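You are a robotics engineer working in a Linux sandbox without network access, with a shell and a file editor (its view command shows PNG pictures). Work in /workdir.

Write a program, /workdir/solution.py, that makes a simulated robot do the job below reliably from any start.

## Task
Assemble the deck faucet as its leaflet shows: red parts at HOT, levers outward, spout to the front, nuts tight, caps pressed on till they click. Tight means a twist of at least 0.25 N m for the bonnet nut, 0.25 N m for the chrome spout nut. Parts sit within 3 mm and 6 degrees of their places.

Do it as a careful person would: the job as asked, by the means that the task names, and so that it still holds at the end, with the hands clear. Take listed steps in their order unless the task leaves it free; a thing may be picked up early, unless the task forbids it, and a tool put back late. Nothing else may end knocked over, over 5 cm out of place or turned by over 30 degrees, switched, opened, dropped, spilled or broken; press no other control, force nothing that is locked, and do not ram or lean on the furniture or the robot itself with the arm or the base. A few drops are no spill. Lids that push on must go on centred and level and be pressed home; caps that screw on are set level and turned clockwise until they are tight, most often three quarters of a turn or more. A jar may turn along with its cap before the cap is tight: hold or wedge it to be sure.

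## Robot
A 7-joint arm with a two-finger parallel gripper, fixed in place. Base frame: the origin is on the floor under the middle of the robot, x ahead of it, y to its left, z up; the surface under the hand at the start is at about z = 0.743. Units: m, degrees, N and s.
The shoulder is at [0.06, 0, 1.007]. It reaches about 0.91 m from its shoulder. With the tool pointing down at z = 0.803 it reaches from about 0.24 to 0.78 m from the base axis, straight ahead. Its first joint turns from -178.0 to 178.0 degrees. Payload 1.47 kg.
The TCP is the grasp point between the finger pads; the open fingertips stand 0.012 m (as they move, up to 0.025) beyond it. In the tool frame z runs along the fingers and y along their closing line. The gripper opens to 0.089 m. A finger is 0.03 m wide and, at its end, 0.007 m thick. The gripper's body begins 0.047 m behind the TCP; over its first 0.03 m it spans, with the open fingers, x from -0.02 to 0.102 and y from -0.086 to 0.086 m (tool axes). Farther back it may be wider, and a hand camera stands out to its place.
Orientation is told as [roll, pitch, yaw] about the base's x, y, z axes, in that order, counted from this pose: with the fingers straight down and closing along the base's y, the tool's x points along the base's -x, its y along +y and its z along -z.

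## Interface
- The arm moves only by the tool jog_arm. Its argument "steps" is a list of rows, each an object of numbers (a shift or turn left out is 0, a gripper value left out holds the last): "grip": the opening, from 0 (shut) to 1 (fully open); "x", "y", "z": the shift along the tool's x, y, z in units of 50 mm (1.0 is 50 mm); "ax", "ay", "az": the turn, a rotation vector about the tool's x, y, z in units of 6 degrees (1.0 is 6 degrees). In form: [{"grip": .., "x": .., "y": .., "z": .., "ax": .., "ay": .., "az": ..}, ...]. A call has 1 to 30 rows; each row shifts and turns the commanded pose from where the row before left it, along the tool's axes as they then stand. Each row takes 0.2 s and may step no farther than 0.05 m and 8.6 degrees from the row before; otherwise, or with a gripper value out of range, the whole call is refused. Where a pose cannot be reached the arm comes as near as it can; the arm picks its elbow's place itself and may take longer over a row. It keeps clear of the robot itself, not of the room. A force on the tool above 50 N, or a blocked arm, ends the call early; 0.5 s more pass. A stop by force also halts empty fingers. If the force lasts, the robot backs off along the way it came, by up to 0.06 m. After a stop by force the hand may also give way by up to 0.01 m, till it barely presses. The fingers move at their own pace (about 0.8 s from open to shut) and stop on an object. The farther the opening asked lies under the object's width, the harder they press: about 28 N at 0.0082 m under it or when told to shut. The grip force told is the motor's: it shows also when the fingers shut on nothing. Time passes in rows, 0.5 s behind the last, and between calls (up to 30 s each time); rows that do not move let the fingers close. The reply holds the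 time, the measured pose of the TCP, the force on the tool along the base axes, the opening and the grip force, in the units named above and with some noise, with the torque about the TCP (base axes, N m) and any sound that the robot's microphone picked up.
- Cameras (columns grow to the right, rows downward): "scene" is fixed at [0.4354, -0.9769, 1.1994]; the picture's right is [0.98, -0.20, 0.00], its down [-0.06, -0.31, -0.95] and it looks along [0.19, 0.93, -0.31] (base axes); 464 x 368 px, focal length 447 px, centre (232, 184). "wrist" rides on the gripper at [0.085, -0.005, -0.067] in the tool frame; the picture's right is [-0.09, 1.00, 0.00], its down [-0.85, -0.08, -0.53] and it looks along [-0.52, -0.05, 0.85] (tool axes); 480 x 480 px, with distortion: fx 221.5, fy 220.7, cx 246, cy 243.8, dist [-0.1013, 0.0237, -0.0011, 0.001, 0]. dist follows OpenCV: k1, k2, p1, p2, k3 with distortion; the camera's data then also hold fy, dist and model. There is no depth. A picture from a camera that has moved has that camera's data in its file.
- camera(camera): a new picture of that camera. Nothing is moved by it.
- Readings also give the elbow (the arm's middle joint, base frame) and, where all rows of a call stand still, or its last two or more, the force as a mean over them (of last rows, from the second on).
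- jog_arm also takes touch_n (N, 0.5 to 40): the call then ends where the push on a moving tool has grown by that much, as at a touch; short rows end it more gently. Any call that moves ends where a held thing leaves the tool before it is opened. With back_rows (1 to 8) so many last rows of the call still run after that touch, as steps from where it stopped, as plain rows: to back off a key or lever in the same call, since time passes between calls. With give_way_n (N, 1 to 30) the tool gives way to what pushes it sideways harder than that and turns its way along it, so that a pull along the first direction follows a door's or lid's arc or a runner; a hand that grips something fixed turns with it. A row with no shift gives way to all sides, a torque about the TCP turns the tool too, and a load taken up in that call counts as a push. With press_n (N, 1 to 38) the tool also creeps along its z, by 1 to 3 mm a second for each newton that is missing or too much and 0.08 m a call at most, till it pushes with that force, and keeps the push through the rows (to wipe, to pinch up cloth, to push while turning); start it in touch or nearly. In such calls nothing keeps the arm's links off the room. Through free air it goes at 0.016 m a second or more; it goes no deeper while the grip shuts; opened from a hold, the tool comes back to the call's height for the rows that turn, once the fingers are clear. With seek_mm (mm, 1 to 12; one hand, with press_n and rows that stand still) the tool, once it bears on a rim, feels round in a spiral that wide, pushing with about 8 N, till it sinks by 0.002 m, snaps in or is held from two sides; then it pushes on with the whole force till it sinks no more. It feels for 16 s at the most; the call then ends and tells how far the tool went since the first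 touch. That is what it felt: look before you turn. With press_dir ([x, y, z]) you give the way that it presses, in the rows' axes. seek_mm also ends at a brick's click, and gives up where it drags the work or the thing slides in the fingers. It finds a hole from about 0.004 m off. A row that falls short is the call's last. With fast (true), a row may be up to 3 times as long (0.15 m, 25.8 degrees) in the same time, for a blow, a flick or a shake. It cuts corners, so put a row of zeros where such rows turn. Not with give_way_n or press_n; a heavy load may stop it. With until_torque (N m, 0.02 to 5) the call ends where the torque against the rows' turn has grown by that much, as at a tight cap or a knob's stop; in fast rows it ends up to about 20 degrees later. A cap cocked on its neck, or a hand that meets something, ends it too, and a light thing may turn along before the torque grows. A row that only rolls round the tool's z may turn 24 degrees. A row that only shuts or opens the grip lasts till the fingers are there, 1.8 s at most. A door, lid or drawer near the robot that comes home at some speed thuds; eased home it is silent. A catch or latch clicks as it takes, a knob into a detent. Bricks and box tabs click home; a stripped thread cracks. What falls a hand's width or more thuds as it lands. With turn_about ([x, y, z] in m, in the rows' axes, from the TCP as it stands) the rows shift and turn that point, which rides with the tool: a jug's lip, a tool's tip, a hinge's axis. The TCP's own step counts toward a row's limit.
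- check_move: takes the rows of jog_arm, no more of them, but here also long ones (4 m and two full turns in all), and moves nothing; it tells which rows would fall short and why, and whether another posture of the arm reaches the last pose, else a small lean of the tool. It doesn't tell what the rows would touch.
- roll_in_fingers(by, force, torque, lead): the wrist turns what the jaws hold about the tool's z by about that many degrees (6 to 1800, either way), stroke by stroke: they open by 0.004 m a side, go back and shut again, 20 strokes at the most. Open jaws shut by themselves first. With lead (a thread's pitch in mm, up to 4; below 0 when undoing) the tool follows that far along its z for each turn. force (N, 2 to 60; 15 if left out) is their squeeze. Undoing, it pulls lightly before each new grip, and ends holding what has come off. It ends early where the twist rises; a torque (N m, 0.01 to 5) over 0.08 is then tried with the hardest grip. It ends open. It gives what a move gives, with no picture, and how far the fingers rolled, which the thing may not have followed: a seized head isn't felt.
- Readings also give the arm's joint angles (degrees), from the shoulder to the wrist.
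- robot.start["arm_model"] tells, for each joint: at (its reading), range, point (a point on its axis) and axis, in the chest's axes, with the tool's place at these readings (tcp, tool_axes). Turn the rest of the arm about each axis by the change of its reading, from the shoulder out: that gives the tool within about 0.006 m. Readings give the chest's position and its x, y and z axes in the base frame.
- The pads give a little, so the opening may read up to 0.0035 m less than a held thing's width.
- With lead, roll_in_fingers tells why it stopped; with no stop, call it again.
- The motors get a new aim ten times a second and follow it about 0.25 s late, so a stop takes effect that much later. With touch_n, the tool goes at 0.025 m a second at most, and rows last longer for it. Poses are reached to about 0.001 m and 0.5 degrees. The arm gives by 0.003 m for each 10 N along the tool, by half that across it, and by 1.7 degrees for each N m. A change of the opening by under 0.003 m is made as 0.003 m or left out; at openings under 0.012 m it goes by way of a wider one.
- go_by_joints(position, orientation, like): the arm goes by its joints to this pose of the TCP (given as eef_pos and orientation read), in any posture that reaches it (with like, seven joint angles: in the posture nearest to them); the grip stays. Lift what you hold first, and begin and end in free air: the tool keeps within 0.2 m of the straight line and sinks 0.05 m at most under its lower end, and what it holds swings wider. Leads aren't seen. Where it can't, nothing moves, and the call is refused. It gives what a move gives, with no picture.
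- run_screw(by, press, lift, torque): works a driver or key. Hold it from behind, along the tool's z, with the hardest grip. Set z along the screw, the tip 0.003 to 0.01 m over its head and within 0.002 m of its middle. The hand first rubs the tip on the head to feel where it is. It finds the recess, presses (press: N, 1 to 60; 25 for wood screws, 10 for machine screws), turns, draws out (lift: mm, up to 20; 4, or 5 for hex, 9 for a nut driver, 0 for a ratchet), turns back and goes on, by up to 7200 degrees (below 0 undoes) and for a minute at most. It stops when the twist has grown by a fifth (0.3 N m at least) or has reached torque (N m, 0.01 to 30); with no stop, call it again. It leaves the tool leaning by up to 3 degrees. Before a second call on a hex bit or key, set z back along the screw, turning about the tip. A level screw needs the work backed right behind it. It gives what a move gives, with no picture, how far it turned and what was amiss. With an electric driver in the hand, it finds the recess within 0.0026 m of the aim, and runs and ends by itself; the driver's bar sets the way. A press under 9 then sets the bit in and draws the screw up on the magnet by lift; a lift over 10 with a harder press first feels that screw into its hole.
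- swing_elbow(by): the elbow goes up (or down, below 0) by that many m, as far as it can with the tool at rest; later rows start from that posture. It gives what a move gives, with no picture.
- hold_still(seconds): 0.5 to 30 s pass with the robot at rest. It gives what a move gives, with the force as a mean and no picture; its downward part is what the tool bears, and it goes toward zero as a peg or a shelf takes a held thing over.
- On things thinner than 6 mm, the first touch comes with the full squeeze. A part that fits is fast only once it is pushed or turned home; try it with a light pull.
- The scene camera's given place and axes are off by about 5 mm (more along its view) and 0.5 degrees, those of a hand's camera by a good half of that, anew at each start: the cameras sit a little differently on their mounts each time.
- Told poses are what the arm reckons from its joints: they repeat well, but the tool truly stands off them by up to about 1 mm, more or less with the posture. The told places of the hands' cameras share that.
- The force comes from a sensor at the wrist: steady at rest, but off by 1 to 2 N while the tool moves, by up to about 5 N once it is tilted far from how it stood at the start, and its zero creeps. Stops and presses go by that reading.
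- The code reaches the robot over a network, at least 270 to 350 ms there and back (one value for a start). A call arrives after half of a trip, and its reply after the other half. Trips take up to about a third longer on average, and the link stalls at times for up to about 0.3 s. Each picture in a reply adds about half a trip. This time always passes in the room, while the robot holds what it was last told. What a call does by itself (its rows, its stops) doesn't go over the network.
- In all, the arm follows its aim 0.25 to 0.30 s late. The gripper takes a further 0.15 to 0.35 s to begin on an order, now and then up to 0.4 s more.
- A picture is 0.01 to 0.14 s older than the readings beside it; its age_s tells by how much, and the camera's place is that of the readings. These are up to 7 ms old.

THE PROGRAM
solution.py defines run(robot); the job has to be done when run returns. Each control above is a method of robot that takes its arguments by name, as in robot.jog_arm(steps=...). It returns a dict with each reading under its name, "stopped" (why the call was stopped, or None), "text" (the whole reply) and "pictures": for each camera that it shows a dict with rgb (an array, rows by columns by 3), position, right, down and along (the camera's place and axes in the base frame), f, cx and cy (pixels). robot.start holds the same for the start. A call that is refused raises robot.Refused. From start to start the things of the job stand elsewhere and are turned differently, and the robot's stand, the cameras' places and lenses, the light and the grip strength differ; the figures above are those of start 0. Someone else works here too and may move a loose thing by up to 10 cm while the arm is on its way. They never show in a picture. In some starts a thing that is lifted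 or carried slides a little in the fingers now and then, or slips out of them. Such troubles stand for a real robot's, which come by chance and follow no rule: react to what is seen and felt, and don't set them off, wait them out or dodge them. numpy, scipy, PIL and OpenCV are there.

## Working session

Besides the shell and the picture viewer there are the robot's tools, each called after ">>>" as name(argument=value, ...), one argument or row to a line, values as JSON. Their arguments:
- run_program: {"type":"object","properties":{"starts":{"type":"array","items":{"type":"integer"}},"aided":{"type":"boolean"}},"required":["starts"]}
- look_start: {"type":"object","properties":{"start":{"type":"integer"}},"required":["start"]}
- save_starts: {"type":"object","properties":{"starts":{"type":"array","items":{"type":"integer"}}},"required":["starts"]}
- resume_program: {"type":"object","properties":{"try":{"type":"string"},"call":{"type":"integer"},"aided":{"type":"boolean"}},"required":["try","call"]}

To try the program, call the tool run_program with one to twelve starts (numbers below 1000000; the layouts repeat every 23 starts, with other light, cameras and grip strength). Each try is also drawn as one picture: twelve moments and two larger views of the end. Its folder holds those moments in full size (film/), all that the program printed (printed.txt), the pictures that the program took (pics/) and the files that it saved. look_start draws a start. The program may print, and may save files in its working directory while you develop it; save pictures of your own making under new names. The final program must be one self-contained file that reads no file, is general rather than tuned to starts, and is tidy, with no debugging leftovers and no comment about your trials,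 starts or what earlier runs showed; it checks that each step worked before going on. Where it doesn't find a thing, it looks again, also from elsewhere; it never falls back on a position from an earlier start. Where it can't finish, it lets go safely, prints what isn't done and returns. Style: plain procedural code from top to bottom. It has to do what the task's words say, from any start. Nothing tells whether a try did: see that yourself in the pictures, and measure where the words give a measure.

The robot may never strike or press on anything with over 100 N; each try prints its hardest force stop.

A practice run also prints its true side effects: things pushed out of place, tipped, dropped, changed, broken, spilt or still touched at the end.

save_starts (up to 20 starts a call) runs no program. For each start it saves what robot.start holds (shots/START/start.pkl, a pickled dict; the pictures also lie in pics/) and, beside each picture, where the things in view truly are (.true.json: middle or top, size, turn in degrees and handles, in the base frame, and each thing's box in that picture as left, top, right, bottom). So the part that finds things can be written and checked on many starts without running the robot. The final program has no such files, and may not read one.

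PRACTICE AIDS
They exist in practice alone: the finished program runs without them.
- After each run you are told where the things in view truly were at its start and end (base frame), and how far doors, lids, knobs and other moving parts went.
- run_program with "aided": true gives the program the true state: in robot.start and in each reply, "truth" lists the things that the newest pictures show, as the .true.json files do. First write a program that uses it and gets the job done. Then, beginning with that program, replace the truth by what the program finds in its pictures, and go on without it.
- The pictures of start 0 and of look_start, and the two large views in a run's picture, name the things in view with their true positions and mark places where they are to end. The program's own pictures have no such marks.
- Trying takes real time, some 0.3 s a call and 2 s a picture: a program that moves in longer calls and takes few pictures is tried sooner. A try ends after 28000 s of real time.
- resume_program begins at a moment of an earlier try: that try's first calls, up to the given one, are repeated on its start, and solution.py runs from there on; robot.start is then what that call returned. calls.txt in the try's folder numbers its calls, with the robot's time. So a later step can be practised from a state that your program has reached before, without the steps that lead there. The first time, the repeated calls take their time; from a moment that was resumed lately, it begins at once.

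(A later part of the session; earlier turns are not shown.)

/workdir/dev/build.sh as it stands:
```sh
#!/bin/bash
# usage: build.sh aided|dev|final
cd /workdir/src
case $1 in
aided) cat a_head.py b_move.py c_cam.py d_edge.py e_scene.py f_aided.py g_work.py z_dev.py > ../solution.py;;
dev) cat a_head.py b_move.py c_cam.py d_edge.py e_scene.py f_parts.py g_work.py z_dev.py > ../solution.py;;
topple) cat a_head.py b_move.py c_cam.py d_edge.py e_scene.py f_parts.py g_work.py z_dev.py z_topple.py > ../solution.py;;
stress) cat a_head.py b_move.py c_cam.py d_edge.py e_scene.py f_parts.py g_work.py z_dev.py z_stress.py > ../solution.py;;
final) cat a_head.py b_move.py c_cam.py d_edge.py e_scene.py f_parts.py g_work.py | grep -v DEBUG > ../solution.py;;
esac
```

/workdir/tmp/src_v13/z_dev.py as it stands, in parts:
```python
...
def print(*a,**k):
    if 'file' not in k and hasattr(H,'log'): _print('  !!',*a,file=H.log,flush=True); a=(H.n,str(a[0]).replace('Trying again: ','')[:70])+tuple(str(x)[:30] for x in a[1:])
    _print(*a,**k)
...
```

```bash
cd /workdir && head -3 runs/094_start610/calls.txt; grep -n "seek" runs/094_start610/calls.txt | cut -c1-220; ls runs | awk -F_start '{ if ($2%23==12) print}' | tr '\n' ' '; grep -l "spout did not go home" runs/*/printed.txt
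```

```text
1 3.6 s go_by_joints
2 4.9 s jog_arm
3 7.7 s jog_arm
016_start12 028_start35 029_start35 031_start58 032_start58 055_start81 065_start311 066_start311 067_start311 069_start311 077_start518 094_start610 runs/065_start311/printed.txt
runs/094_start610/printed.txt
```

View /workdir/runs/094_start610/film.png

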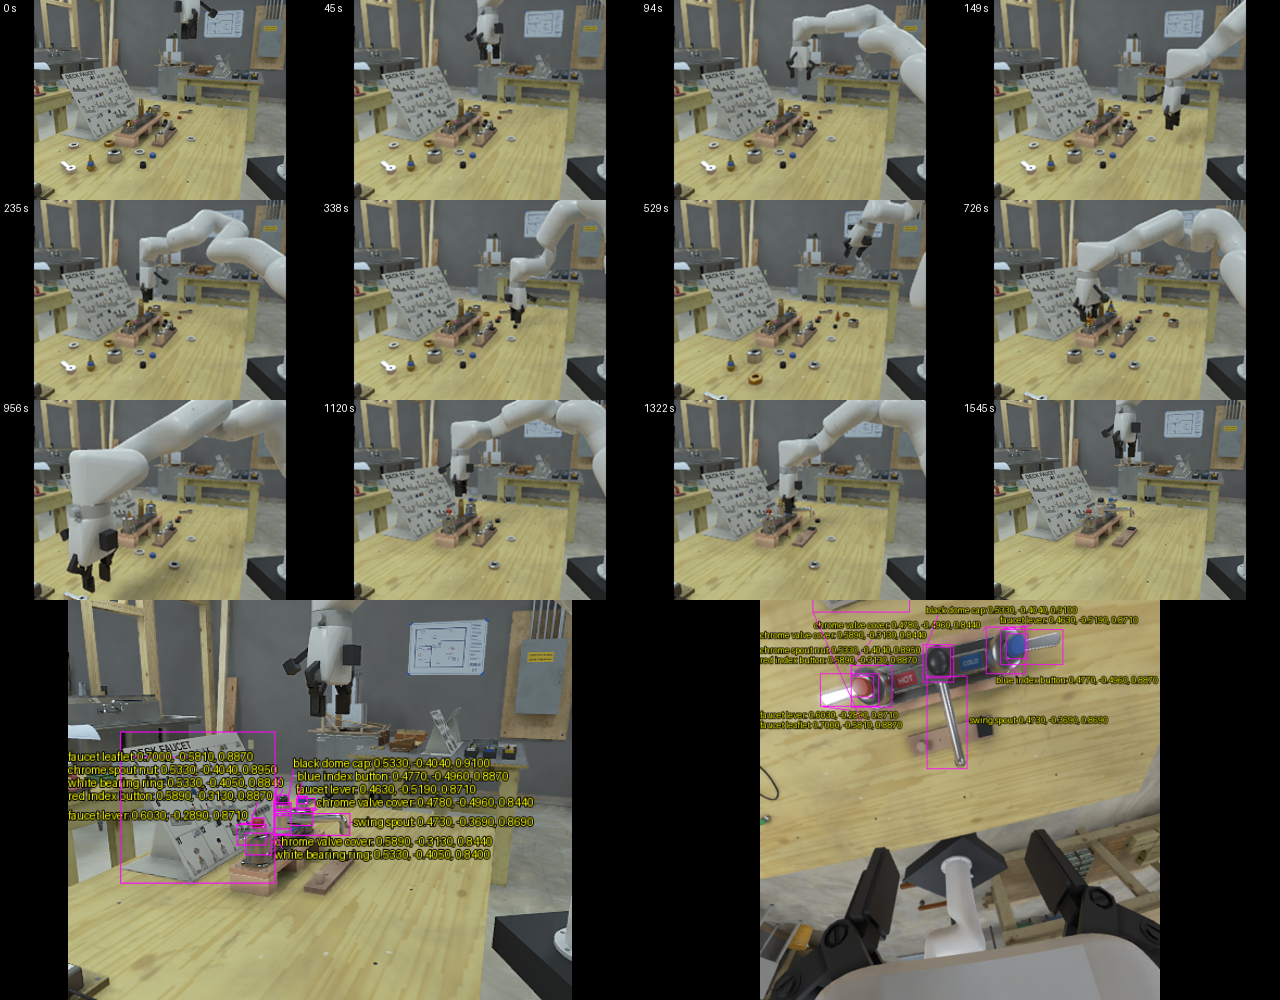

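```bash
cd /workdir && awk '{d=$2-p; p=$2; if ($1>425 && $1<540 && (d>7 || $4!="jog_arm")) printf "%s:%s:%.0f:%s  ",$1,$2,d,substr($4,1,3)}' runs/094_start610/calls.txt; echo; ls runs/094_start610/pics | grep png | tail -32 | tr '\n' ' '; cat dev/sheet.py | head -20; grep -n "def confirm" -A28 src/f_parts.py; grep -n "def inspect" -A34 src/f_parts.py
```

```text
436:1102.8:0:cam  438:1107.6:0:cam  450:1136.9:0:cam  452:1142.4:0:cam  454:1146.7:0:cam  468:1187.1:9:jog  477:1205.8:0:cam  479:1210.7:0:cam  493:1256.1:15:jog  502:1274.8:0:cam  504:1279.6:0:cam  514:1321.1:18:jog  520:1330.9:0:cam  522:1334.3:0:cam  533:1360.7:0:cam  535:1364.1:0:cam  
315_wrist.png 317_wrist.png 352_wrist.png 354_wrist.png 389_wrist.png 391_wrist.png 404_wrist.png 406_wrist.png 418_wrist.png 421_wrist.png 432_wrist.png 434_wrist.png 446_wrist.png 448_wrist.png 466_wrist.png 469_wrist.png 487_wrist.png 489_wrist.png 502_wrist.png 504_wrist.png 506_wrist.png 530_wrist.png 532_wrist.png 556_wrist.png 558_wrist.png 575_wrist.png 577_wrist.png 588_wrist.png 590_wrist.png 640_wrist.png 642_wrist.png 644_wrist.png import sys,glob,numpy as np,cv2
# usage: sheet.py rundir idxs(comma or a-b) [cols] [crop x0,y0,x1,y1] [scale]
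run=sys.argv[1]
if not run.startswith('runs'): run=glob.glob(f'/workdir/runs/{int(run):03d}_*')[0]
f=sorted(glob.glob(run+'/pics/*wrist.png'),key=lambda s:int(s.split('/')[-1].split('_')[0]))[1:]
idx=[]
for a in sys.argv[2].split(','):
    if '-' in a: u,v=a.split('-'); idx+=list(range(int(u),min(int(v)+1,len(f))))
    else: idx.append(int(a))
cols=int(sys.argv[3]) if len(sys.argv)>3 else 4
crop=[int(v) for v in sys.argv[4].split(',')] if len(sys.argv)>4 else [0,0,480,480]
k=float(sys.argv[5]) if len(sys.argv)>5 else 1
ims=[]
for i in idx:
    im=cv2.imread(f[i])[crop[1]:crop[3],crop[0]:crop[2]]
    im=cv2.resize(im,None,fx=k,fy=k,interpolation=cv2.INTER_CUBIC if k>1 else cv2.INTER_AREA)
    cv2.putText(im,str(i),(3,16),0,0.55,(0,255,0),2); ims.append(im)
while len(ims)%cols: ims.append(ims[0]*0)
cv2.imwrite('/workdir/tmp/s.png',np.vstack([np.hstack(ims[i:i+cols]) for i in range(0,len(ims),cols)]))
print(len(f),'pictures')
316:def confirm(part):
317-    """With the hand over the part, see that it is still there and how high it lies."""
318-    view = without(look(), world.fixed)
319-    if sample(view.free, project(view, extremes(part, part.placing))).mean() < 0.4:
320-        return
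321-    if fit_part(part, [view], (0.001, 0.001, 0.002, 2, 0, 0, 0), (4, 3, 2, 1))[1] < 0.18:
322-        raise Failed(f"the {part.name} is no longer where it was")
323-    part.placing = fit_part(part, [part.view, view], (0.002, 0.002, 0.003 * (part.kind == "spout"), 3, 0, 0, 0),
324-                            (3, 2, 1.5, 1))[0]
230:def inspect(guess):
231-    """Look at a part, or at what may be one, from near. What truly lies there takes its place in the list."""
232-    view = without(look_down_on(guess), world.fixed)
233-    forget(guess)
234-    centre = np.r_[middle_of(guess)[:2], world.table]
235-    found = sightings([against_table(view)], centre, 0.024, 0.002,
236-                      [eye(view) - centre], postures(name for name, _, _ in STEPS[world.done:]))
237-    found = [part for part in found if part.likeness > (0.45 if part.name in missing() else 0.7) or on_cradle(part)]
238-    most = max([part.gain for part in found] + [1e-6])
239-    for part in found:
240-        fit_sighting(part, view)
241-        part.merit = part.likeness + (part.sharpness + max(part.gain, 0) / most) / 2
242-        part.merit += 0.1 * (part.name in missing()) + 0.4 * on_cradle(part)
243-    best = max(found, key=lambda part: part.merit, default=None)
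244-    DEBUG(guess, found)
245-    if best is None or not convincing(best):
246-        return None
247-    if best.kind != "lever":
248-        best = max((part for part in found if part.name == best.name and part.likeness > best.likeness - 0.06),
249-                   key=lambda part: part.evidence)
250-    if best.name not in missing():   # it has been moved here
251-        forget(min((part for part in world.loose if part.name == best.name),
252-                   key=lambda part: apart(part.placing, best.placing)))
253-    world.loose.append(best)
254-    return best
255-
256-
257-def map_table(views):
258-    points = grid(np.r_[world.faucet[:2], world.table], 0.8, 0.004)
259-    tones = top_view([against_table(view) for view in views], points)
260-    unseen = ~top_view(views, points).any(-1)
261-    world.clutter = np.float32(unseen | (np.linalg.norm(tones[..., 1:3], axis=-1) > 0.13))
262-    world.clutter_corner = points[0, 0]
263-
264-
```

```bash
cd /workdir && dev/build.sh dev && python3 -c "import solution"
```

```text
(no output)
```

>>> run_program(
  starts=[610,633],
  aided=true,
)

```text
start 610: the program ran to its end; ended at 1507 s after 602 calls; force stops 0; side effects: none; picture: runs/095_start610/film.png
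truly, at the start (base frame, m): rubber valve seat middle [0.551, -0.112, 0.758], turned -127.0 degrees; red valve cartridge middle [0.441, -0.556, 0.778], turned -112.0 degrees; chrome valve cover middle [0.645, -0.173, 0.767], turned -151.0 degrees; faucet lever middle [0.796, -0.136, 0.758], turned -54.0 degrees; white bearing ring middle [0.554, -0.212, 0.754], turned -159.0 degrees; rubber valve seat middle [0.397, -0.529, 0.758], turned -88.0 degrees; blue valve cartridge middle [0.719, -0.118, 0.778], turned -168.0 degrees; chrome valve cover middle [0.412, -0.748, 0.767], turned -103.0 degrees; faucet lever middle [0.246, -0.681, 0.758], turned -4.0 degrees; white bearing ring middle [0.327, -0.302, 0.754], turned -168.0 degrees; swing spout middle [0.431, -0.34, 0.787], turned -31.0 degrees; bonnet nut middle [0.671, -0.3, 0.758], turned -117.0 degrees; red index button middle [0.307, -0.588, 0.756], turned -110.0 degrees; bonnet nut middle [0.368, -0.654, 0.758], turned -96.0 degrees; blue index button middle [0.51, -0.178, 0.756], turned -136.0 degrees; chrome spout nut middle [0.808, -0.3, 0.756], turned -114.0 degrees
truly, at the end (base frame, m): chrome valve cover middle [0.589, -0.312, 0.844], turned -167.0 degrees; faucet lever middle [0.603, -0.289, 0.871], turned 59.0 degrees; white bearing ring middle [0.533, -0.405, 0.84], turned 95.0 degrees; chrome valve cover middle [0.477, -0.497, 0.844], turned -71.0 degrees; faucet lever middle [0.463, -0.519, 0.871], turned -123.0 degrees; white bearing ring middle [0.533, -0.405, 0.884], turned -146.0 degrees; swing spout middle [0.474, -0.368, 0.869], turned -122.0 degrees; red index button middle [0.589, -0.313, 0.887], turned -75.0 degrees; blue index button middle [0.477, -0.496, 0.887], turned -145.0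 degrees; chrome spout nut middle [0.533, -0.404, 0.895], turned 113.0 degrees; black dome cap middle [0.533, -0.404, 0.91], turned -100.0 degrees; faucet leaflet middle [0.7, -0.581, 0.887], turned -121.0 degrees
129 the bonnet nut slipped out of the fingers.
193 the spout nut slipped out of the fingers.

start 633: the program ran to its end; ended at 1299 s after 541 calls; force stops 0; side effects: none; picture: runs/095_start633/film.png
truly, at the start (base frame, m): rubber valve seat middle [0.551, -0.112, 0.758], turned -127.0 degrees; red valve cartridge middle [0.441, -0.556, 0.778], turned -112.0 degrees; chrome valve cover middle [0.645, -0.173, 0.767], turned -151.0 degrees; faucet lever middle [0.796, -0.136, 0.758], turned -54.0 degrees; white bearing ring middle [0.554, -0.212, 0.754], turned -159.0 degrees; rubber valve seat middle [0.397, -0.529, 0.758], turned -88.0 degrees; blue valve cartridge middle [0.719, -0.118, 0.778], turned -168.0 degrees; chrome valve cover middle [0.412, -0.748, 0.767], turned -103.0 degrees; faucet lever middle [0.246, -0.681, 0.758], turned -4.0 degrees; white bearing ring middle [0.327, -0.302, 0.754], turned -168.0 degrees; swing spout middle [0.431, -0.34, 0.787], turned -31.0 degrees; bonnet nut middle [0.671, -0.3, 0.758], turned -117.0 degrees; red index button middle [0.307, -0.588, 0.756], turned -110.0 degrees; bonnet nut middle [0.368, -0.654, 0.758], turned -96.0 degrees; blue index button middle [0.51, -0.178, 0.756], turned -136.0 degrees; chrome spout nut middle [0.808, -0.3, 0.756], turned -114.0 degrees
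truly, at the end (base frame, m): chrome valve cover middle [0.589, -0.313, 0.844], turned -166.0 degrees; faucet lever middle [0.603, -0.289, 0.871], turned 59.0 degrees; white bearing ring middle [0.533, -0.405, 0.84], turned 102.0 degrees; chrome valve cover middle [0.477, -0.497, 0.844], turned -72.0 degrees; faucet lever middle [0.463, -0.519, 0.871], turned -122.0 degrees; white bearing ring middle [0.533, -0.405, 0.884], turned -144.0 degrees; swing spout middle [0.473, -0.369, 0.869], turned -121.0 degrees; red index button middle [0.589, -0.313, 0.887], turned -75.0 degrees; blue index button middle [0.477, -0.496, 0.887], turned -146.0 degrees; chrome spout nut middle [0.533, -0.404, 0.895], turned 168.0 degrees; black dome cap middle [0.533, -0.404, 0.91], turned -100.0 degrees; faucet leaflet middle [0.7, -0.581, 0.887], turned -121.0 degrees
```

```bash
cd /workdir && cp tmp/final_6.py solution.py; for s in 610 633; do grep -E " spout \[|confirm spout [0-9]|dbg spout \{|guess spout [0-9]|!!" runs/095_start$s/log.txt | sed 's/fit\///; s/ o 0\.[0-9]*//' | cut -c1-230 | head -48; echo; done
```

```text
45 114.2 take_stock/inspect/look_down_on/look_from/travel spout [0.4121, -0.3778, 0.878] [-0.2, 0.0, -121.4] F [0.2, -0.2, -0.1] Tz 0.0  TRUE [0.431, -0.34, 0.787] -31.0 tilt 0
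46 115.3 take_stock/inspect/look_down_on/look_from/travel spout [0.4123, -0.3775, 0.8782] [-0.1, 0.0, -121.4] F [0.2, 0.1, -0.1] Tz 0.0  TRUE [0.431, -0.34, 0.787] -31.0 tilt 0
  guess spout 0.00 [ 0.461 -0.291] -> spout r0 m1.99 l0.72 q0.56 e77 [ 7. 10.] | spout r0 m1.97 l0.72 q0.57 e84 [ 7. 10.]
  !! Trying again: the bonnet nut slipped out of the fingers.
  !! Trying again: the spout nut slipped out of the fingers.
490 1228.8 fetch/look_again/inspect/look_down_on/look_from/travel spout [0.4184, -0.368, 0.8776] [0.0, 0.1, -121.8] F [0.4, -0.7, 0.0] Tz 0.0  TRUE [0.431, -0.34, 0.787] -31.0 tilt 0
  guess spout 0.72 [ 0.468 -0.281] -> spout r0 m2.04 l0.72 q0.64 e97 [-0.  0.] | spout r0 m2.00 l0.72 q0.63 e95 [0. 0.]
492 1233.3 fetch/take/travel spout [0.4457, -0.3169, 0.8448] [0.0, 0.1, -121.5] F [0.3, -0.4, -0.3] Tz 0.02  TRUE [0.431, -0.34, 0.787] -31.0 tilt 0
  confirm spout 1 q0.64 [-0.1 -0.3 -1.7]
  confirm spout 2 q0.65 [-0.  -0.  -1.3]
494 1235.2 fetch/take/move spout [0.4454, -0.3168, 0.836] [0.1, 0.1, -121.5] F [0.4, -0.6, -0.1] Tz 0.01  TRUE [0.431, -0.34, 0.787] -31.0 tilt 0
495 1238.9 fetch/take/feel_towards spout [0.4454, -0.3166, 0.7979] [0.0, 0.1, -121.5] F [0.2, -0.6, 0.1] Tz 0.01  TRUE [0.431, -0.34, 0.787] -31.0 tilt 0
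496 1240.8 fetch/take/close_on/set_grip spout [0.4454, -0.3166, 0.7981] [0.1, 0.2, -121.5] F [0.1, 0.0, 0.6] Tz 0.05  TRUE [0.431, -0.34, 0.787] -31.0 tilt 0
497 1242.1 fetch/take/move spout [0.4455, -0.3169, 0.8442] [0.0, 0.1, -121.5] F [0.2, -0.6, -2.6] Tz 0.01  TRUE [0.431, -0.34, 0.834] -31.0 tilt 0
498 1246.8 set_on/travel spout [0.497, -0.3833, 0.9595] [0.2, 0.2, 150.0] F [0.3, -0.7, -2.4] Tz 0.0  TRUE [0.474, -0.37, 0.949] -120.0 tilt 1
499 1248.1 set_on/move spout [0.4971, -0.3836, 0.9545] [0.2, 0.1, 150.0] F [0.3, -0.7, -2.5] Tz 0.01  TRUE [0.474, -0.37, 0.944] -120.0 tilt 1
500 1252.8 set_on/lower_onto/feel_towards spout [0.4969, -0.383, 0.9205] [0.2, 0.1, 150.0] F [0.6, -0.4, -2.5] Tz 0.01 stopped in row 19: touch TRUE [0.473, -0.37, 0.91] -120.0 tilt 1
  dbg spout {} short 40.5
501 1255.0 set_on/lower_onto spout [0.4966, -0.383, 0.9079] [0.2, 0.2, 150.0] F [0.1, -0.4, -2.5] Tz 0.0  TRUE [0.473, -0.37, 0.897] -120.0 tilt 1
502 1259.2 set_on/lower_onto/feel_towards spout [0.4965, -0.3833, 0.88] [-0.3, -0.1, 150.0] F [0.3, -0.5, -2.1] Tz 0.02 stopped in row 17: touch TRUE [0.473, -0.37, 0.869] -120.0 tilt 0
  dbg spout {'press_n': 9} short 0.0
503 1260.5 set_on spout [0.4965, -0.3834, 0.8803] [0.2, 0.1, 150.0] F [0.5, -0.6, -2.4] Tz 0.01  TRUE [0.473, -0.37, 0.869] -120.0 tilt 0
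504 1262.5 let_go/set_grip spout [0.4965, -0.3833, 0.8802] [0.2, 0.1, 150.0] F [0.5, -0.3, 0.0] Tz 0.01  TRUE [0.472, -0.37, 0.867] -120.0 tilt 2
505 1264.0 let_go/move spout [0.4966, -0.3837, 0.9288] [0.2, 0.1, 150.0] F [0.5, -0.6, 0.1] Tz 0.01  TRUE [0.472, -0.37, 0.867] -120.0 tilt 2

45 112.1 take_stock/inspect/look_down_on/look_from/travel spout [0.4107, -0.3651, 0.876] [0.2, 0.2, -121.4] F [0.0, 0.1, 0.2] Tz 0.0  TRUE [0.431, -0.34, 0.787] -31.0 tilt 0
46 113.2 take_stock/inspect/look_down_on/look_from/travel spout [0.4104, -0.3647, 0.8752] [0.2, 0.2, -121.3] F [0.0, 0.2, -0.1] Tz 0.01  TRUE [0.431, -0.34, 0.787] -31.0 tilt 0
  guess spout 0.00 [ 0.46  -0.292] -> spout r0 m2.06 l0.81 q0.49 e64 [ 7. 11.] | spout r0 m1.96 l0.77 q0.48 e56 [ 7. 11.]
438 1060.6 fetch/look_again/inspect/look_down_on/look_from/travel spout [0.4177, -0.3533, 0.8747] [0.0, 0.0, -121.5] F [-0.2, 0.0, 0.2] Tz 0.01  TRUE [0.431, -0.34, 0.787] -31.0 tilt 0
  guess spout 0.81 [ 0.467 -0.281] -> spout r0 m2.08 l0.82 q0.53 e70 [ 0. -0.] | spout r0 m2.01 l0.78 q0.53 e75 [0. 0.]
440 1065.1 fetch/take/travel spout [0.4456, -0.3174, 0.8442] [0.0, 0.0, -121.5] F [-0.1, 0.0, -0.4] Tz 0.02  TRUE [0.431, -0.34, 0.787] -31.0 tilt 0
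  confirm spout 1 q0.52 [-0.   0.1 -0.9]
  confirm spout 2 q0.54 [ 0.   0.1 -1. ]
442 1066.9 fetch/take/move spout [0.4451, -0.3177, 0.8352] [0.0, 0.0, -121.5] F [-0.1, -0.1, -0.1] Tz 0.02  TRUE [0.431, -0.34, 0.787] -31.0 tilt 0
443 1070.6 fetch/take/feel_towards spout [0.4449, -0.317, 0.7973] [0.0, 0.0, -121.5] F [0.0, 0.1, 0.1] Tz 0.02  TRUE [0.431, -0.34, 0.787] -31.0 tilt 0
444 1072.5 fetch/take/close_on/set_grip spout [0.4449, -0.317, 0.7975] [0.0, 0.0, -121.5] F [0.0, 0.3, 0.1] Tz 0.03  TRUE [0.431, -0.34, 0.787] -31.0 tilt 0
445 1073.8 fetch/take/move spout [0.4454, -0.3173, 0.8436] [0.0, 0.0, -121.5] F [-0.1, 0.1, -2.6] Tz 0.01  TRUE [0.431, -0.34, 0.833] -31.0 tilt 0
446 1078.4 set_on/travel spout [0.4961, -0.383, 0.9602] [0.0, 0.1, 150.1] F [-0.2, -0.1, -2.8] Tz 0.01  TRUE [0.473, -0.37, 0.95] -120.0 tilt 0
447 1079.7 set_on/move spout [0.496, -0.3834, 0.9552] [0.0, 0.1, 150.1] F [-0.1, -0.1, -2.7] Tz 0.01  TRUE [0.473, -0.37, 0.945] -120.0 tilt 0
448 1084.5 set_on/lower_onto/feel_towards spout [0.4961, -0.3836, 0.9202] [0.1, 0.1, 150.1] F [0.1, 0.0, -2.9] Tz 0.01 stopped in row 20: touch TRUE [0.473, -0.37, 0.91] -120.0 tilt 0
  dbg spout {} short 40.0
449 1086.6 set_on/lower_onto spout [0.4955, -0.3832, 0.8987] [0.0, 0.1, 150.1] F [-0.1, 0.1, -2.8] Tz 0.02  TRUE [0.472, -0.37, 0.889] -120.0 tilt 0
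450 1089.9 set_on/lower_onto/feel_towards spout [0.496, -0.3836, 0.8792] [0.0, 0.4, 150.1] F [-0.1, 0.1, 0.6] Tz 0.02  TRUE [0.473, -0.37, 0.869] -120.0 tilt 0
  dbg spout {'press_n': 9} short -1.0
451 1091.1 set_on spout [0.4956, -0.3833, 0.8793] [-0.2, 0.2, 149.7] F [1.4, 0.3, 1.8] Tz 0.05  TRUE [0.472, -0.37, 0.869] -120.0 tilt 0
452 1093.8 let_go/set_grip spout [0.4956, -0.383, 0.8792] [-0.2, 0.1, 149.8] F [-0.1, 0.0, 0.0] Tz 0.02  TRUE [0.472, -0.37, 0.867] -120.0 tilt 2
453 1095.3 let_go/move spout [0.4957, -0.383, 0.9265] [0.1, -0.3, 149.8] F [-0.2, 0.0, -0.3] Tz 0.02  TRUE [0.472, -0.37, 0.867] -120.0 tilt 2
```

```bash
cd /workdir && awk '{d=$2-p; p=$2; if ($1>=454 && $1<520) printf "%s:%.1f:%s ",$1,d,substr($4,1,1)}' runs/094_start610/calls.txt; cat > solution.py <<'E'
def run(robot):
    def show(tag, r):
        T = [(t["centre"], t["yaw"], t["tilt"]) for t in robot.camera(camera="wrist").get("truth") or [] if t["name"] == "swing spout"]
        print(tag, r["eef_pos"], r["orientation"], r["contact_force"], r["torque"], r["opening"], T, str(r["stopped"])[:150], [l[:200] for l in r["text"].split("\n") if "seek" in l or "felt" in l or "sank" in l])
    show("start", robot.start)
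    for remedy in ({"press_n": 9}, {"press_n": 8, "seek_mm": 3}, {"press_n": 9}, {"press_n": 8, "seek_mm": 4}):
        show(remedy, robot.jog_arm(steps=[{"x": 0.0}] * 6, **remedy))
E
```

```text
454:0.4:c 455:1.6:j 456:3.7:j 457:1.9:j 458:1.3:j 459:4.9:j 460:1.3:j 461:4.4:j 462:2.1:j 463:1.5:j 464:3.7:j 465:1.4:j 466:2.2:j 467:1.4:j 468:9.0:j 469:1.6:j 470:2.5:j 471:1.3:j 472:4.3:j 473:3.0:j 474:1.7:j 475:1.6:j 476:2.4:j 477:0.3:c 478:4.5:j 479:0.4:c 480:1.5:j 481:3.6:j 482:1.9:j 483:1.3:j 484:4.0:j 485:1.3:j 486:4.2:j 487:2.2:j 488:1.4:j 489:3.8:j 490:1.4:j 491:2.2:j 492:1.5:j 493:15.1:j 494:1.4:j 495:2.7:j 496:1.3:j 497:4.3:j 498:3.0:j 499:1.9:j 500:1.4:j 501:2.4:j 502:0.3:c 503:4.4:j 504:0.4:c 505:1.5:j 506:3.5:j 507:2.0:j 508:1.3:j 509:4.1:j 510:1.3:j 511:4.6:j 512:2.1:j 513:3.4:j 514:17.7:j 515:1.4:j 516:1.3:j 517:1.7:j 518:1.4:j 519:3.6:j 
```

>>> resume_program(
  try="094_start610",
  call=461,
  aided=true,
)

```text
start 610: the program ran to its end; ended at 1183 s after 9 calls; force stops 0; side effects: faucet spout is still touched; picture: runs/096_start610/film.png
truly, at the start (base frame, m): rubber valve seat middle [0.551, -0.112, 0.758], turned -127.0 degrees; red valve cartridge middle [0.441, -0.556, 0.778], turned -112.0 degrees; chrome valve cover middle [0.645, -0.173, 0.767], turned -151.0 degrees; faucet lever middle [0.796, -0.136, 0.758], turned -54.0 degrees; white bearing ring middle [0.554, -0.212, 0.754], turned -159.0 degrees; rubber valve seat middle [0.397, -0.529, 0.758], turned -88.0 degrees; blue valve cartridge middle [0.719, -0.118, 0.778], turned -168.0 degrees; chrome valve cover middle [0.412, -0.748, 0.767], turned -103.0 degrees; faucet lever middle [0.246, -0.681, 0.758], turned -4.0 degrees; white bearing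 ring middle [0.327, -0.302, 0.754], turned -168.0 degrees; swing spout middle [0.431, -0.34, 0.787], turned -31.0 degrees; bonnet nut middle [0.671, -0.3, 0.758], turned -117.0 degrees; red index button middle [0.307, -0.588, 0.756], turned -110.0 degrees; bonnet nut middle [0.368, -0.654, 0.758], turned -96.0 degrees; blue index button middle [0.51, -0.178, 0.756], turned -136.0 degrees; chrome spout nut middle [0.808, -0.3, 0.756], turned -114.0 degrees
truly, at the end (base frame, m): chrome valve cover middle [0.589, -0.313, 0.844], turned -166.0 degrees; faucet lever middle [0.603, -0.289, 0.871], turned 58.0 degrees; white bearing ring middle [0.533, -0.405, 0.84], turned 97.0 degrees; chrome valve cover middle [0.478, -0.496, 0.844], turned -70.0 degrees; faucet lever middle [0.463, -0.519, 0.871], turned -121.0 degrees; white bearing ring middle [0.327, -0.302, 0.754], turned -168.0 degrees; swing spout middle [0.474, -0.367, 0.877], turned -122.0 degrees; red index button middle [0.589, -0.313, 0.887], turned -74.0 degrees; blue index button middle [0.477, -0.496, 0.887], turned -147.0 degrees; chrome spout nut middle [0.449, -0.095, 0.756], turned -106.0 degrees; black dome cap middle [0.331, -0.534, 0.758], turned -130.0 degrees; faucet leaflet middle [0.7, -0.581, 0.887], turned -121.0 degrees
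start [0.4962, -0.3829, 0.9248] [-0.1, -0.1, 150.1] [0.3, -0.3, -2.4] [0.06, 0.06, 0.0] 0.0168 [([0.473, -0.37, 0.907], -120.0, 4)] stopped in row 18: the force on the tool changed by as much as was asked; the commanded pose now lies on the row's line, as far along as the tool got []
{'press_n': 9} [0.4961, -0.383, 0.9249] [-0.1, 0.2, 150.1] [-6.2, 4.2, 6.8] [0.12, -0.01, 0.06] 0.0168 [([0.473, -0.37, 0.907], -120.0, 4)] None []
{'press_n': 8, 'seek_mm': 3} [0.4958, -0.382, 0.9038] [0.5, -0.2, 149.4] [4.0, -2.5, -6.1] [0.25, 0.2, -0.01] 0.0168 [([0.472, -0.369, 0.886], -120.0, 3)] stopped in row 6: it sank and bears again, or is held from two sides; the commanded pose is now the measured one ['stopped in row 6: it sank and bears again, or is held from two sides; the commanded pose is now the measured one']
{'press_n': 9} [0.4955, -0.382, 0.9036] [0.5, 0.4, 149.6] [-1.0, 1.2, 5.3] [0.25, 0.09, 0.07] 0.0168 [([0.472, -0.369, 0.886], -120.0, 3)] None []
{'press_n': 8, 'seek_mm': 4} [0.4965, -0.3804, 0.8921] [1.9, 1.7, 148.0] [1.6, -2.2, -3.1] [0.08, 0.1, -0.03] 0.0168 [([0.474, -0.367, 0.876], -122.0, 2)] stopped in row 6: it sank and bears again, or is held from two sides; the commanded pose is now the measured one ['stopped in row 6: it sank and bears again, or is held from two sides; the commanded pose is now the measured one']
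```

>>> resume_program(
  try="094_start610",
  call=486,
  aided=true,
)

```text
start 610: the program ran to its end; ended at 1249 s after 9 calls; force stops 0; side effects: faucet spout is still touched; picture: runs/097_start610/film.png
truly, at the start (base frame, m): rubber valve seat middle [0.551, -0.112, 0.758], turned -127.0 degrees; red valve cartridge middle [0.441, -0.556, 0.778], turned -112.0 degrees; chrome valve cover middle [0.645, -0.173, 0.767], turned -151.0 degrees; faucet lever middle [0.796, -0.136, 0.758], turned -54.0 degrees; white bearing ring middle [0.554, -0.212, 0.754], turned -159.0 degrees; rubber valve seat middle [0.397, -0.529, 0.758], turned -88.0 degrees; blue valve cartridge middle [0.719, -0.118, 0.778], turned -168.0 degrees; chrome valve cover middle [0.412, -0.748, 0.767], turned -103.0 degrees; faucet lever middle [0.246, -0.681, 0.758], turned -4.0 degrees; white bearing ring middle [0.327, -0.302, 0.754], turned -168.0 degrees; swing spout middle [0.431, -0.34, 0.787], turned -31.0 degrees; bonnet nut middle [0.671, -0.3, 0.758], turned -117.0 degrees; red index button middle [0.307, -0.588, 0.756], turned -110.0 degrees; bonnet nut middle [0.368, -0.654, 0.758], turned -96.0 degrees; blue index button middle [0.51, -0.178, 0.756], turned -136.0 degrees; chrome spout nut middle [0.808, -0.3, 0.756], turned -114.0 degrees
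truly, at the end (base frame, m): chrome valve cover middle [0.589, -0.313, 0.844], turned -166.0 degrees; faucet lever middle [0.603, -0.289, 0.871], turned 58.0 degrees; white bearing ring middle [0.533, -0.404, 0.84], turned 97.0 degrees; chrome valve cover middle [0.478, -0.496, 0.844], turned -70.0 degrees; faucet lever middle [0.463, -0.519, 0.871], turned -121.0 degrees; white bearing ring middle [0.327, -0.302, 0.754], turned -168.0 degrees; swing spout middle [0.473, -0.368, 0.868], turned -121.0 degrees; red index button middle [0.589, -0.313, 0.887], turned -74.0 degrees; blue index button middle [0.477, -0.496, 0.887], turned -147.0 degrees; chrome spout nut middle [0.449, -0.095, 0.756], turned -106.0 degrees; black dome cap middle [0.331, -0.534, 0.758], turned -130.0 degrees; faucet leaflet middle [0.7, -0.581, 0.887], turned -121.0 degrees
start [0.4968, -0.3838, 0.9215] [-0.1, -2.0, 150.2] [0.1, -0.1, -2.6] [0.09, 0.14, 0.01] 0.0168 [([0.473, -0.37, 0.91], -120.0, 1)] stopped in row 19: the force on the tool changed by as much as was asked; the commanded pose now lies on the row's line, as far along as the tool got []
{'press_n': 9} [0.4967, -0.384, 0.9215] [-0.1, -1.6, 150.2] [-5.2, 3.6, 6.8] [0.09, 0.02, 0.04] 0.0168 [([0.473, -0.37, 0.909], -120.0, 1)] None []
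{'press_n': 8, 'seek_mm': 3} [0.4965, -0.3826, 0.8805] [0.9, -1.1, 149.5] [0.9, -0.2, -1.7] [0.05, 0.06, 0.03] 0.0168 [([0.473, -0.369, 0.868], -121.0, 1)] stopped in row 6: it sank and bears again, or is held from two sides; the commanded pose is now the measured one ['stopped in row 6: it sank and bears again, or is held from two sides; the commanded pose is now the measured one']
{'press_n': 9} [0.4964, -0.3828, 0.8803] [0.9, -0.7, 149.5] [-3.7, 3.2, 6.7] [0.06, 0.03, 0.06] 0.0168 [([0.473, -0.369, 0.867], -121.0, 2)] None []
{'press_n': 8, 'seek_mm': 4} [0.4963, -0.3821, 0.8804] [0.7, -0.1, 149.1] [1.0, -0.7, -1.9] [0.07, 0.09, 0.01] 0.0168 [([0.473, -0.368, 0.868], -121.0, 1)] stopped in row 6: it sank and bears again, or is held from two sides; the commanded pose is now the measured one ['stopped in row 6: it sank and bears again, or is held from two sides; the commanded pose is now the measured one']
```

```bash
cd /workdir && cp solution.py dev/reader2.py && cp tmp/final_6.py solution.py
```

```text
(no output)
```

```bash
cd /workdir && cmp solution.py tmp/final_6.py && echo same
```

```text
same
```

>>> run_program(
  starts=[614,615,616,617,618,619,620,623],
)

```text
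start 614: the program ran to its end; ended at 1209 s after 499 calls; force stops 0; side effects: none; picture: runs/098_start614/film.png
truly, at the start (base frame, m): rubber valve seat middle [0.54, 0.096, 0.746], turned -99.0 degrees; red valve cartridge middle [0.548, 0.217, 0.765], turned -81.0 degrees; chrome valve cover middle [0.677, 0.092, 0.754], turned -120.0 degrees; faucet lever middle [0.741, 0.217, 0.746], turned -13.0 degrees; white bearing ring middle [0.45, -0.009, 0.742], turned -72.0 degrees; rubber valve seat middle [0.445, -0.188, 0.746], turned -78.0 degrees; blue valve cartridge middle [0.584, -0.324, 0.765], turned -127.0 degrees; chrome valve cover middle [0.601, -0.501, 0.754], turned -77.0 degrees; faucet lever middle [0.692, -0.516, 0.746], turned -26.0 degrees; white bearing ring middle [0.535, -0.27, 0.742], turned -111.0 degrees; swing spout middle [0.52, -0.13, 0.774], turned -7.0 degrees; bonnet nut middle [0.726, -0.024, 0.745], turned -110.0 degrees; red index button middle [0.729, -0.38, 0.744], turned -95.0 degrees; bonnet nut middle [0.456, -0.341, 0.745], turned -88.0 degrees; chrome spout nut middle [0.742, 0.121, 0.744], turned -89.0 degrees; black dome cap middle [0.621, 0.167, 0.746], turned -55.0 degrees
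truly, at the end (base frame, m): chrome valve cover middle [0.653, -0.046, 0.83], turned -136.0 degrees; faucet lever middle [0.655, -0.02, 0.856], turned 83.0 degrees; white bearing ring middle [0.64, -0.148, 0.868], turned -80.0 degrees; chrome valve cover middle [0.626, -0.25, 0.83], turned -42.0 degrees; faucet lever middle [0.623, -0.275, 0.856], turned -97.0 degrees; white bearing ring middle [0.639, -0.147, 0.826], turned 67.0 degrees; swing spout middle [0.573, -0.139, 0.854], turned -97.0 degrees; red index button middle [0.652, -0.046, 0.871], turned -73.0 degrees; blue index button middle [0.626, -0.249, 0.871], turned -116.0 degrees; chrome spout nut middle [0.639, -0.147, 0.879], turned -136.0 degrees; black dome cap middle [0.639, -0.147, 0.894], turned -82.0 degrees; faucet leaflet middle [0.864, -0.158, 0.866], turned -97.0 degrees

start 615: the program ran to its end; ended at 1255 s after 508 calls; force stops 0; side effects: none; picture: runs/098_start615/film.png
truly, at the start (base frame, m): rubber valve seat middle [0.57, 0.146, 0.742], turned -100.0 degrees; red valve cartridge middle [0.671, 0.288, 0.762], turned -47.0 degrees; chrome valve cover middle [0.719, 0.174, 0.751], turned -94.0 degrees; faucet lever middle [0.598, 0.374, 0.742], turned 32.0 degrees; white bearing ring middle [0.545, -0.225, 0.738], turned -71.0 degrees; rubber valve seat middle [0.448, -0.205, 0.742], turned -31.0 degrees; blue valve cartridge middle [0.718, -0.211, 0.762], turned -140.0 degrees; chrome valve cover middle [0.854, -0.268, 0.751], turned -90.0 degrees; faucet lever middle [0.658, -0.393, 0.742], turned -5.0 degrees; white bearing ring middle [0.588, -0.167, 0.738], turned -85.0 degrees; swing spout middle [0.552, -0.033, 0.771], turned 3.0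 degrees; bonnet nut middle [0.659, 0.161, 0.742], turned -78.0 degrees; red index button middle [0.688, -0.318, 0.74], turned -70.0 degrees; bonnet nut middle [0.681, -0.249, 0.742], turned -91.0 degrees; blue index button middle [0.547, 0.326, 0.74], turned -127.0 degrees; chrome spout nut middle [0.73, 0.297, 0.74], turned -82.0 degrees
truly, at the end (base frame, m): chrome valve cover middle [0.668, 0.078, 0.828], turned -114.0 degrees; faucet lever middle [0.666, 0.106, 0.855], turned 93.0 degrees; white bearing ring middle [0.673, -0.029, 0.868], turned -44.0 degrees; chrome valve cover middle [0.679, -0.136, 0.828], turned -71.0 degrees; faucet lever middle [0.679, -0.164, 0.855], turned -88.0 degrees; white bearing ring middle [0.672, -0.029, 0.824], turned -132.0 degrees; swing spout middle [0.603, -0.033, 0.853], turned -87.0 degrees; red index button middle [0.667, 0.078, 0.871], turned -39.0 degrees; blue index button middle [0.678, -0.136, 0.871], turned -157.0 degrees; chrome spout nut middle [0.672, -0.029, 0.879], turned 115.0 degrees; black dome cap middle [0.672, -0.029, 0.895], turned -81.0 degrees; faucet leaflet middle [0.891, 0.041, 0.872], turned -88.0 degrees

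start 616: the program ran to its end; ended at 1250 s after 534 calls; force stops 0; side effects: none; picture: runs/098_start616/film.png
truly, at the start (base frame, m): rubber valve seat middle [0.537, 0.368, 0.748], turned -104.0 degrees; red valve cartridge middle [0.593, 0.451, 0.766], turned -45.0 degrees; chrome valve cover middle [0.693, 0.331, 0.756], turned -90.0 degrees; faucet lever middle [0.631, 0.549, 0.748], turned -30.0 degrees; white bearing ring middle [0.595, 0.169, 0.744], turned -69.0 degrees; rubber valve seat middle [0.596, -0.121, 0.748], turned -96.0 degrees; blue valve cartridge middle [0.72, -0.042, 0.766], turned -90.0 degrees; chrome valve cover middle [0.814, -0.144, 0.756], turned -40.0 degrees; faucet lever middle [0.6, -0.318, 0.748], turned 42.0 degrees; white bearing ring middle [0.675, -0.052, 0.744], turned -50.0 degrees; swing spout middle [0.541, 0.109, 0.774], turned 8.0 degrees; bonnet nut middle [0.617, 0.363, 0.748], turned -77.0 degrees; red index button middle [0.546, -0.208, 0.747], turned -91.0 degrees; bonnet nut middle [0.676, -0.206, 0.748], turned -58.0 degrees; blue index button middle [0.603, 0.277, 0.747], turned -59.0 degrees; chrome spout nut middle [0.65, 0.468, 0.746], turned -70.0 degrees
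truly, at the end (base frame, m): chrome valve cover middle [0.649, 0.216, 0.83], turned -108.0 degrees; faucet lever middle [0.645, 0.24, 0.853], turned 97.0 degrees; white bearing ring middle [0.66, 0.123, 0.826], turned -79.0 degrees; chrome valve cover middle [0.674, 0.03, 0.83], turned -21.0 degrees; faucet lever middle [0.676, 0.006, 0.853], turned -83.0 degrees; white bearing ring middle [0.661, 0.123, 0.865], turned -42.0 degrees; swing spout middle [0.6, 0.115, 0.851], turned -83.0 degrees; red index button middle [0.648, 0.216, 0.867], turned -61.0 degrees; blue index button middle [0.673, 0.03, 0.867], turned -82.0 degrees; chrome spout nut middle [0.66, 0.123, 0.874], turned -26.0 degrees; black dome cap middle [0.66, 0.123, 0.888], turned -33.0 degrees; faucet leaflet middle [0.895, 0.117, 0.863], turned -86.0 degrees

start 617: the program ran to its end; ended at 1312 s after 528 calls; force stops 0; side effects: none; picture: runs/098_start617/film.png
truly, at the start (base frame, m): rubber valve seat middle [0.578, 0.119, 0.749], turned -106.0 degrees; red valve cartridge middle [0.724, 0.248, 0.769], turned -89.0 degrees; chrome valve cover middle [0.754, 0.139, 0.758], turned -92.0 degrees; faucet lever middle [0.66, 0.341, 0.749], turned -28.0 degrees; white bearing ring middle [0.477, 0.07, 0.745], turned -135.0 degrees; rubber valve seat middle [0.514, -0.297, 0.749], turned -101.0 degrees; blue valve cartridge middle [0.671, -0.252, 0.769], turned -127.0 degrees; chrome valve cover middle [0.834, -0.308, 0.758], turned -115.0 degrees; faucet lever middle [0.586, -0.426, 0.749], turned 27.0 degrees; white bearing ring middle [0.501, -0.23, 0.745], turned -95.0 degrees; swing spout middle [0.538, -0.063, 0.778], turned -5.0 degrees; bonnet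 nut middle [0.65, 0.123, 0.749], turned -85.0 degrees; red index button middle [0.434, -0.308, 0.747], turned -119.0 degrees; bonnet nut middle [0.623, -0.364, 0.749], turned -72.0 degrees; blue index button middle [0.462, 0.176, 0.747], turned -97.0 degrees; chrome spout nut middle [0.844, 0.186, 0.747], turned -111.0 degrees
truly, at the end (base frame, m): chrome valve cover middle [0.666, 0.039, 0.835], turned -107.0 degrees; faucet lever middle [0.665, 0.067, 0.862], turned 90.0 degrees; white bearing ring middle [0.665, -0.067, 0.875], turned -151.0 degrees; chrome valve cover middle [0.664, -0.174, 0.835], turned -94.0 degrees; faucet lever middle [0.664, -0.201, 0.862], turned -90.0 degrees; white bearing ring middle [0.665, -0.067, 0.831], turned -72.0 degrees; swing spout middle [0.595, -0.068, 0.859], turned -90.0 degrees; red index button middle [0.665, 0.04, 0.877], turned -78.0 degrees; blue index button middle [0.663, -0.173, 0.877], turned -122.0 degrees; chrome spout nut middle [0.664, -0.067, 0.885], turned 168.0 degrees; black dome cap middle [0.664, -0.067, 0.901], turned -102.0 degrees; faucet leaflet middle [0.9, -0.048, 0.864], turned -92.0 degrees
Trying again: the ring is no longer where it was.
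Trying again: the ring is not where it was.

start 618: the program ran to its end; ended at 1294 s after 516 calls; force stops 0; side effects: none; picture: runs/098_start618/film.png
truly, at the start (base frame, m): rubber valve seat middle [0.592, 0.088, 0.758], turned -84.0 degrees; red valve cartridge middle [0.635, -0.32, 0.777], turned -78.0 degrees; chrome valve cover middle [0.723, 0.012, 0.766], turned -75.0 degrees; faucet lever middle [0.605, 0.244, 0.758], turned -21.0 degrees; white bearing ring middle [0.511, 0.04, 0.754], turned -57.0 degrees; rubber valve seat middle [0.537, -0.356, 0.758], turned -75.0 degrees; blue valve cartridge middle [0.652, 0.198, 0.777], turned -113.0 degrees; chrome valve cover middle [0.724, -0.419, 0.766], turned -145.0 degrees; faucet lever middle [0.627, -0.516, 0.758], turned -17.0 degrees; white bearing ring middle [0.449, -0.315, 0.754], turned -97.0 degrees; swing spout middle [0.52, -0.126, 0.786], turned -6.0 degrees; bonnet nut middle [0.646, 0.091, 0.757], turned -87.0 degrees; red index button middle [0.715, 0.134, 0.756], turned -60.0 degrees; bonnet nut middle [0.617, -0.408, 0.757], turned -117.0 degrees; blue index button middle [0.495, 0.101, 0.756], turned -99.0 degrees; chrome spout nut middle [0.535, -0.462, 0.756], turned -76.0 degrees
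truly, at the end (base frame, m): chrome valve cover middle [0.65, -0.035, 0.843], turned -115.0 degrees; faucet lever middle [0.652, -0.009, 0.869], turned 85.0 degrees; white bearing ring middle [0.639, -0.139, 0.839], turned -65.0 degrees; chrome valve cover middle [0.63, -0.244, 0.843], turned -119.0 degrees; faucet lever middle [0.627, -0.27, 0.869], turned -96.0 degrees; white bearing ring middle [0.64, -0.14, 0.882], turned -57.0 degrees; swing spout middle [0.572, -0.133, 0.867], turned -96.0 degrees; red index button middle [0.649, -0.036, 0.884], turned -75.0 degrees; blue index button middle [0.629, -0.243, 0.884], turned -119.0 degrees; chrome spout nut middle [0.639, -0.139, 0.892], turned 139.0 degrees; black dome cap middle [0.639, -0.139, 0.907], turned -55.0 degrees; faucet leaflet middle [0.867, -0.126, 0.887], turned -95.0 degrees
Trying again: the lever slipped out of the fingers.

start 619: the program ran to its end; ended at 1443 s after 606 calls; force stops 0; side effects: none; picture: runs/098_start619/film.png
truly, at the start (base frame, m): rubber valve seat middle [0.448, -0.016, 0.744], turned -83.0 degrees; red valve cartridge middle [0.691, -0.329, 0.763], turned -44.0 degrees; chrome valve cover middle [0.668, 0.033, 0.752], turned -96.0 degrees; faucet lever middle [0.818, 0.165, 0.744], turned -44.0 degrees; white bearing ring middle [0.51, -0.066, 0.74], turned -113.0 degrees; rubber valve seat middle [0.474, -0.281, 0.744], turned -88.0 degrees; blue valve cartridge middle [0.665, 0.126, 0.763], turned 179.0 degrees; chrome valve cover middle [0.554, -0.425, 0.752], turned -125.0 degrees; faucet lever middle [0.626, -0.578, 0.744], turned 11.0 degrees; white bearing ring middle [0.429, -0.272, 0.74], turned -103.0 degrees;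 swing spout middle [0.512, -0.177, 0.771], turned -18.0 degrees; bonnet nut middle [0.77, 0.055, 0.744], turned -132.0 degrees; red index button middle [0.405, -0.496, 0.743], turned -93.0 degrees; bonnet nut middle [0.541, -0.521, 0.744], turned -82.0 degrees; blue index button middle [0.604, 0.142, 0.743], turned -88.0 degrees; chrome spout nut middle [0.657, -0.028, 0.742], turned -84.0 degrees
truly, at the end (base frame, m): chrome valve cover middle [0.657, -0.111, 0.828], turned -112.0 degrees; faucet lever middle [0.662, -0.086, 0.853], turned 77.0 degrees; white bearing ring middle [0.634, -0.208, 0.824], turned -90.0 degrees; chrome valve cover middle [0.612, -0.306, 0.828], turned -89.0 degrees; faucet lever middle [0.606, -0.33, 0.853], turned -103.0 degrees; white bearing ring middle [0.635, -0.208, 0.865], turned -81.0 degrees; swing spout middle [0.571, -0.195, 0.851], turned -102.0 degrees; red index button middle [0.656, -0.111, 0.868], turned -52.0 degrees; blue index button middle [0.612, -0.305, 0.868], turned -120.0 degrees; chrome spout nut middle [0.634, -0.208, 0.875], turned 166.0 degrees; black dome cap middle [0.634, -0.208, 0.89], turned -86.0 degrees; faucet leaflet middle [0.867, -0.288, 0.876], turned -105.0 degrees
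Trying again: the seat slipped out of the fingers.
Trying again: the lever slipped out of the fingers.

start 620: the program ran to its end; ended at 1249 s after 505 calls; force stops 0; side effects: none; picture: runs/098_start620/film.png
truly, at the start (base frame, m): rubber valve seat middle [0.611, 0.1, 0.745], turned -77.0 degrees; chrome valve cover middle [0.726, 0.067, 0.752], turned -81.0 degrees; faucet lever middle [0.599, 0.246, 0.745], turned -11.0 degrees; white bearing ring middle [0.601, -0.004, 0.741], turned -109.0 degrees; rubber valve seat middle [0.442, -0.292, 0.745], turned -64.0 degrees; blue valve cartridge middle [0.671, 0.086, 0.763], turned -106.0 degrees; chrome valve cover middle [0.709, -0.439, 0.752], turned -121.0 degrees; faucet lever middle [0.73, -0.535, 0.745], turned 35.0 degrees; white bearing ring middle [0.446, -0.2, 0.741], turned -88.0 degrees; swing spout middle [0.531, -0.133, 0.772], turned -6.0 degrees; bonnet nut middle [0.737, -0.006, 0.744], turned -111.0 degrees; red index button middle [0.553, -0.443, 0.743], turned -68.0 degrees; bonnet nut middle [0.59, -0.501, 0.744], turned -100.0 degrees; blue index button middle [0.672, 0.145, 0.743], turned -96.0 degrees; chrome spout nut middle [0.756, 0.135, 0.743], turned -57.0 degrees; black dome cap middle [0.777, -0.371, 0.745], turned -100.0 degrees
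truly, at the end (base frame, m): chrome valve cover middle [0.66, -0.047, 0.828], turned -96.0 degrees; faucet lever middle [0.663, -0.021, 0.853], turned 85.0 degrees; white bearing ring middle [0.65, -0.146, 0.866], turned -118.0 degrees; chrome valve cover middle [0.641, -0.246, 0.828], turned -92.0 degrees; faucet lever middle [0.638, -0.272, 0.853], turned -96.0 degrees; white bearing ring middle [0.65, -0.147, 0.824], turned -69.0 degrees; swing spout middle [0.585, -0.141, 0.851], turned -95.0 degrees; red index button middle [0.66, -0.047, 0.868], turned -34.0 degrees; blue index button middle [0.64, -0.246, 0.868], turned -116.0 degrees; chrome spout nut middle [0.65, -0.146, 0.875], turned 150.0 degrees; black dome cap middle [0.65, -0.146, 0.89], turned -78.0 degrees; faucet leaflet middle [0.875, -0.131, 0.859], turned -91.0 degrees

start 623: the program ran to its end; ended at 1600 s after 641 calls; force stops 0; side effects: none; picture: runs/098_start623/film.png
truly, at the start (base frame, m): rubber valve seat middle [0.749, -0.226, 0.739], turned 74.0 degrees; red valve cartridge middle [0.676, -0.301, 0.759], turned 122.0 degrees; chrome valve cover middle [0.598, -0.237, 0.748], turned 84.0 degrees; faucet lever middle [0.618, -0.429, 0.739], turned 159.0 degrees; white bearing ring middle [0.814, -0.204, 0.735], turned 101.0 degrees; rubber valve seat middle [0.697, 0.106, 0.739], turned 90.0 degrees; blue valve cartridge middle [0.545, 0.083, 0.759], turned 35.0 degrees; chrome valve cover middle [0.57, 0.283, 0.748], turned 79.0 degrees; faucet lever middle [0.433, 0.322, 0.739], turned 175.0 degrees; white bearing ring middle [0.771, 0.127, 0.735], turned 111.0 degrees; swing spout middle [0.763, -0.005, 0.769], turned -171.0 degrees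; bonnet nut middle [0.671, -0.213, 0.738], turned 100.0 degrees; red index button middle [0.559, 0.164, 0.737], turned 87.0 degrees; bonnet nut middle [0.634, 0.205, 0.738], turned 80.0 degrees; blue index button middle [0.771, -0.348, 0.737], turned 98.0 degrees; chrome spout nut middle [0.716, 0.308, 0.737], turned 92.0 degrees
truly, at the end (base frame, m): chrome valve cover middle [0.661, -0.129, 0.826], turned 94.0 degrees; faucet lever middle [0.665, -0.157, 0.853], turned -81.0 degrees; white bearing ring middle [0.644, -0.021, 0.867], turned 124.0 degrees; chrome valve cover middle [0.628, 0.088, 0.826], turned 59.0 degrees; faucet lever middle [0.625, 0.116, 0.853], turned 97.0 degrees; white bearing ring middle [0.644, -0.021, 0.821], turned 110.0 degrees; swing spout middle [0.715, -0.009, 0.851], turned 99.0 degrees; red index button middle [0.661, -0.129, 0.869], turned 92.0 degrees; blue index button middle [0.628, 0.088, 0.87], turned 135.0 degrees; chrome spout nut middle [0.644, -0.021, 0.878], turned 45.0 degrees; black dome cap middle [0.644, -0.021, 0.894], turned 165.0 degrees; faucet leaflet middle [0.412, -0.04, 0.871], turned 96.0 degrees
Trying again: the spout nut slipped out of the fingers.
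Trying again: the seat slipped out of the fingers.
Trying again: the bonnet nut slipped out of the fingers.
Trying again: the bonnet nut slipped out of the fingers.
```

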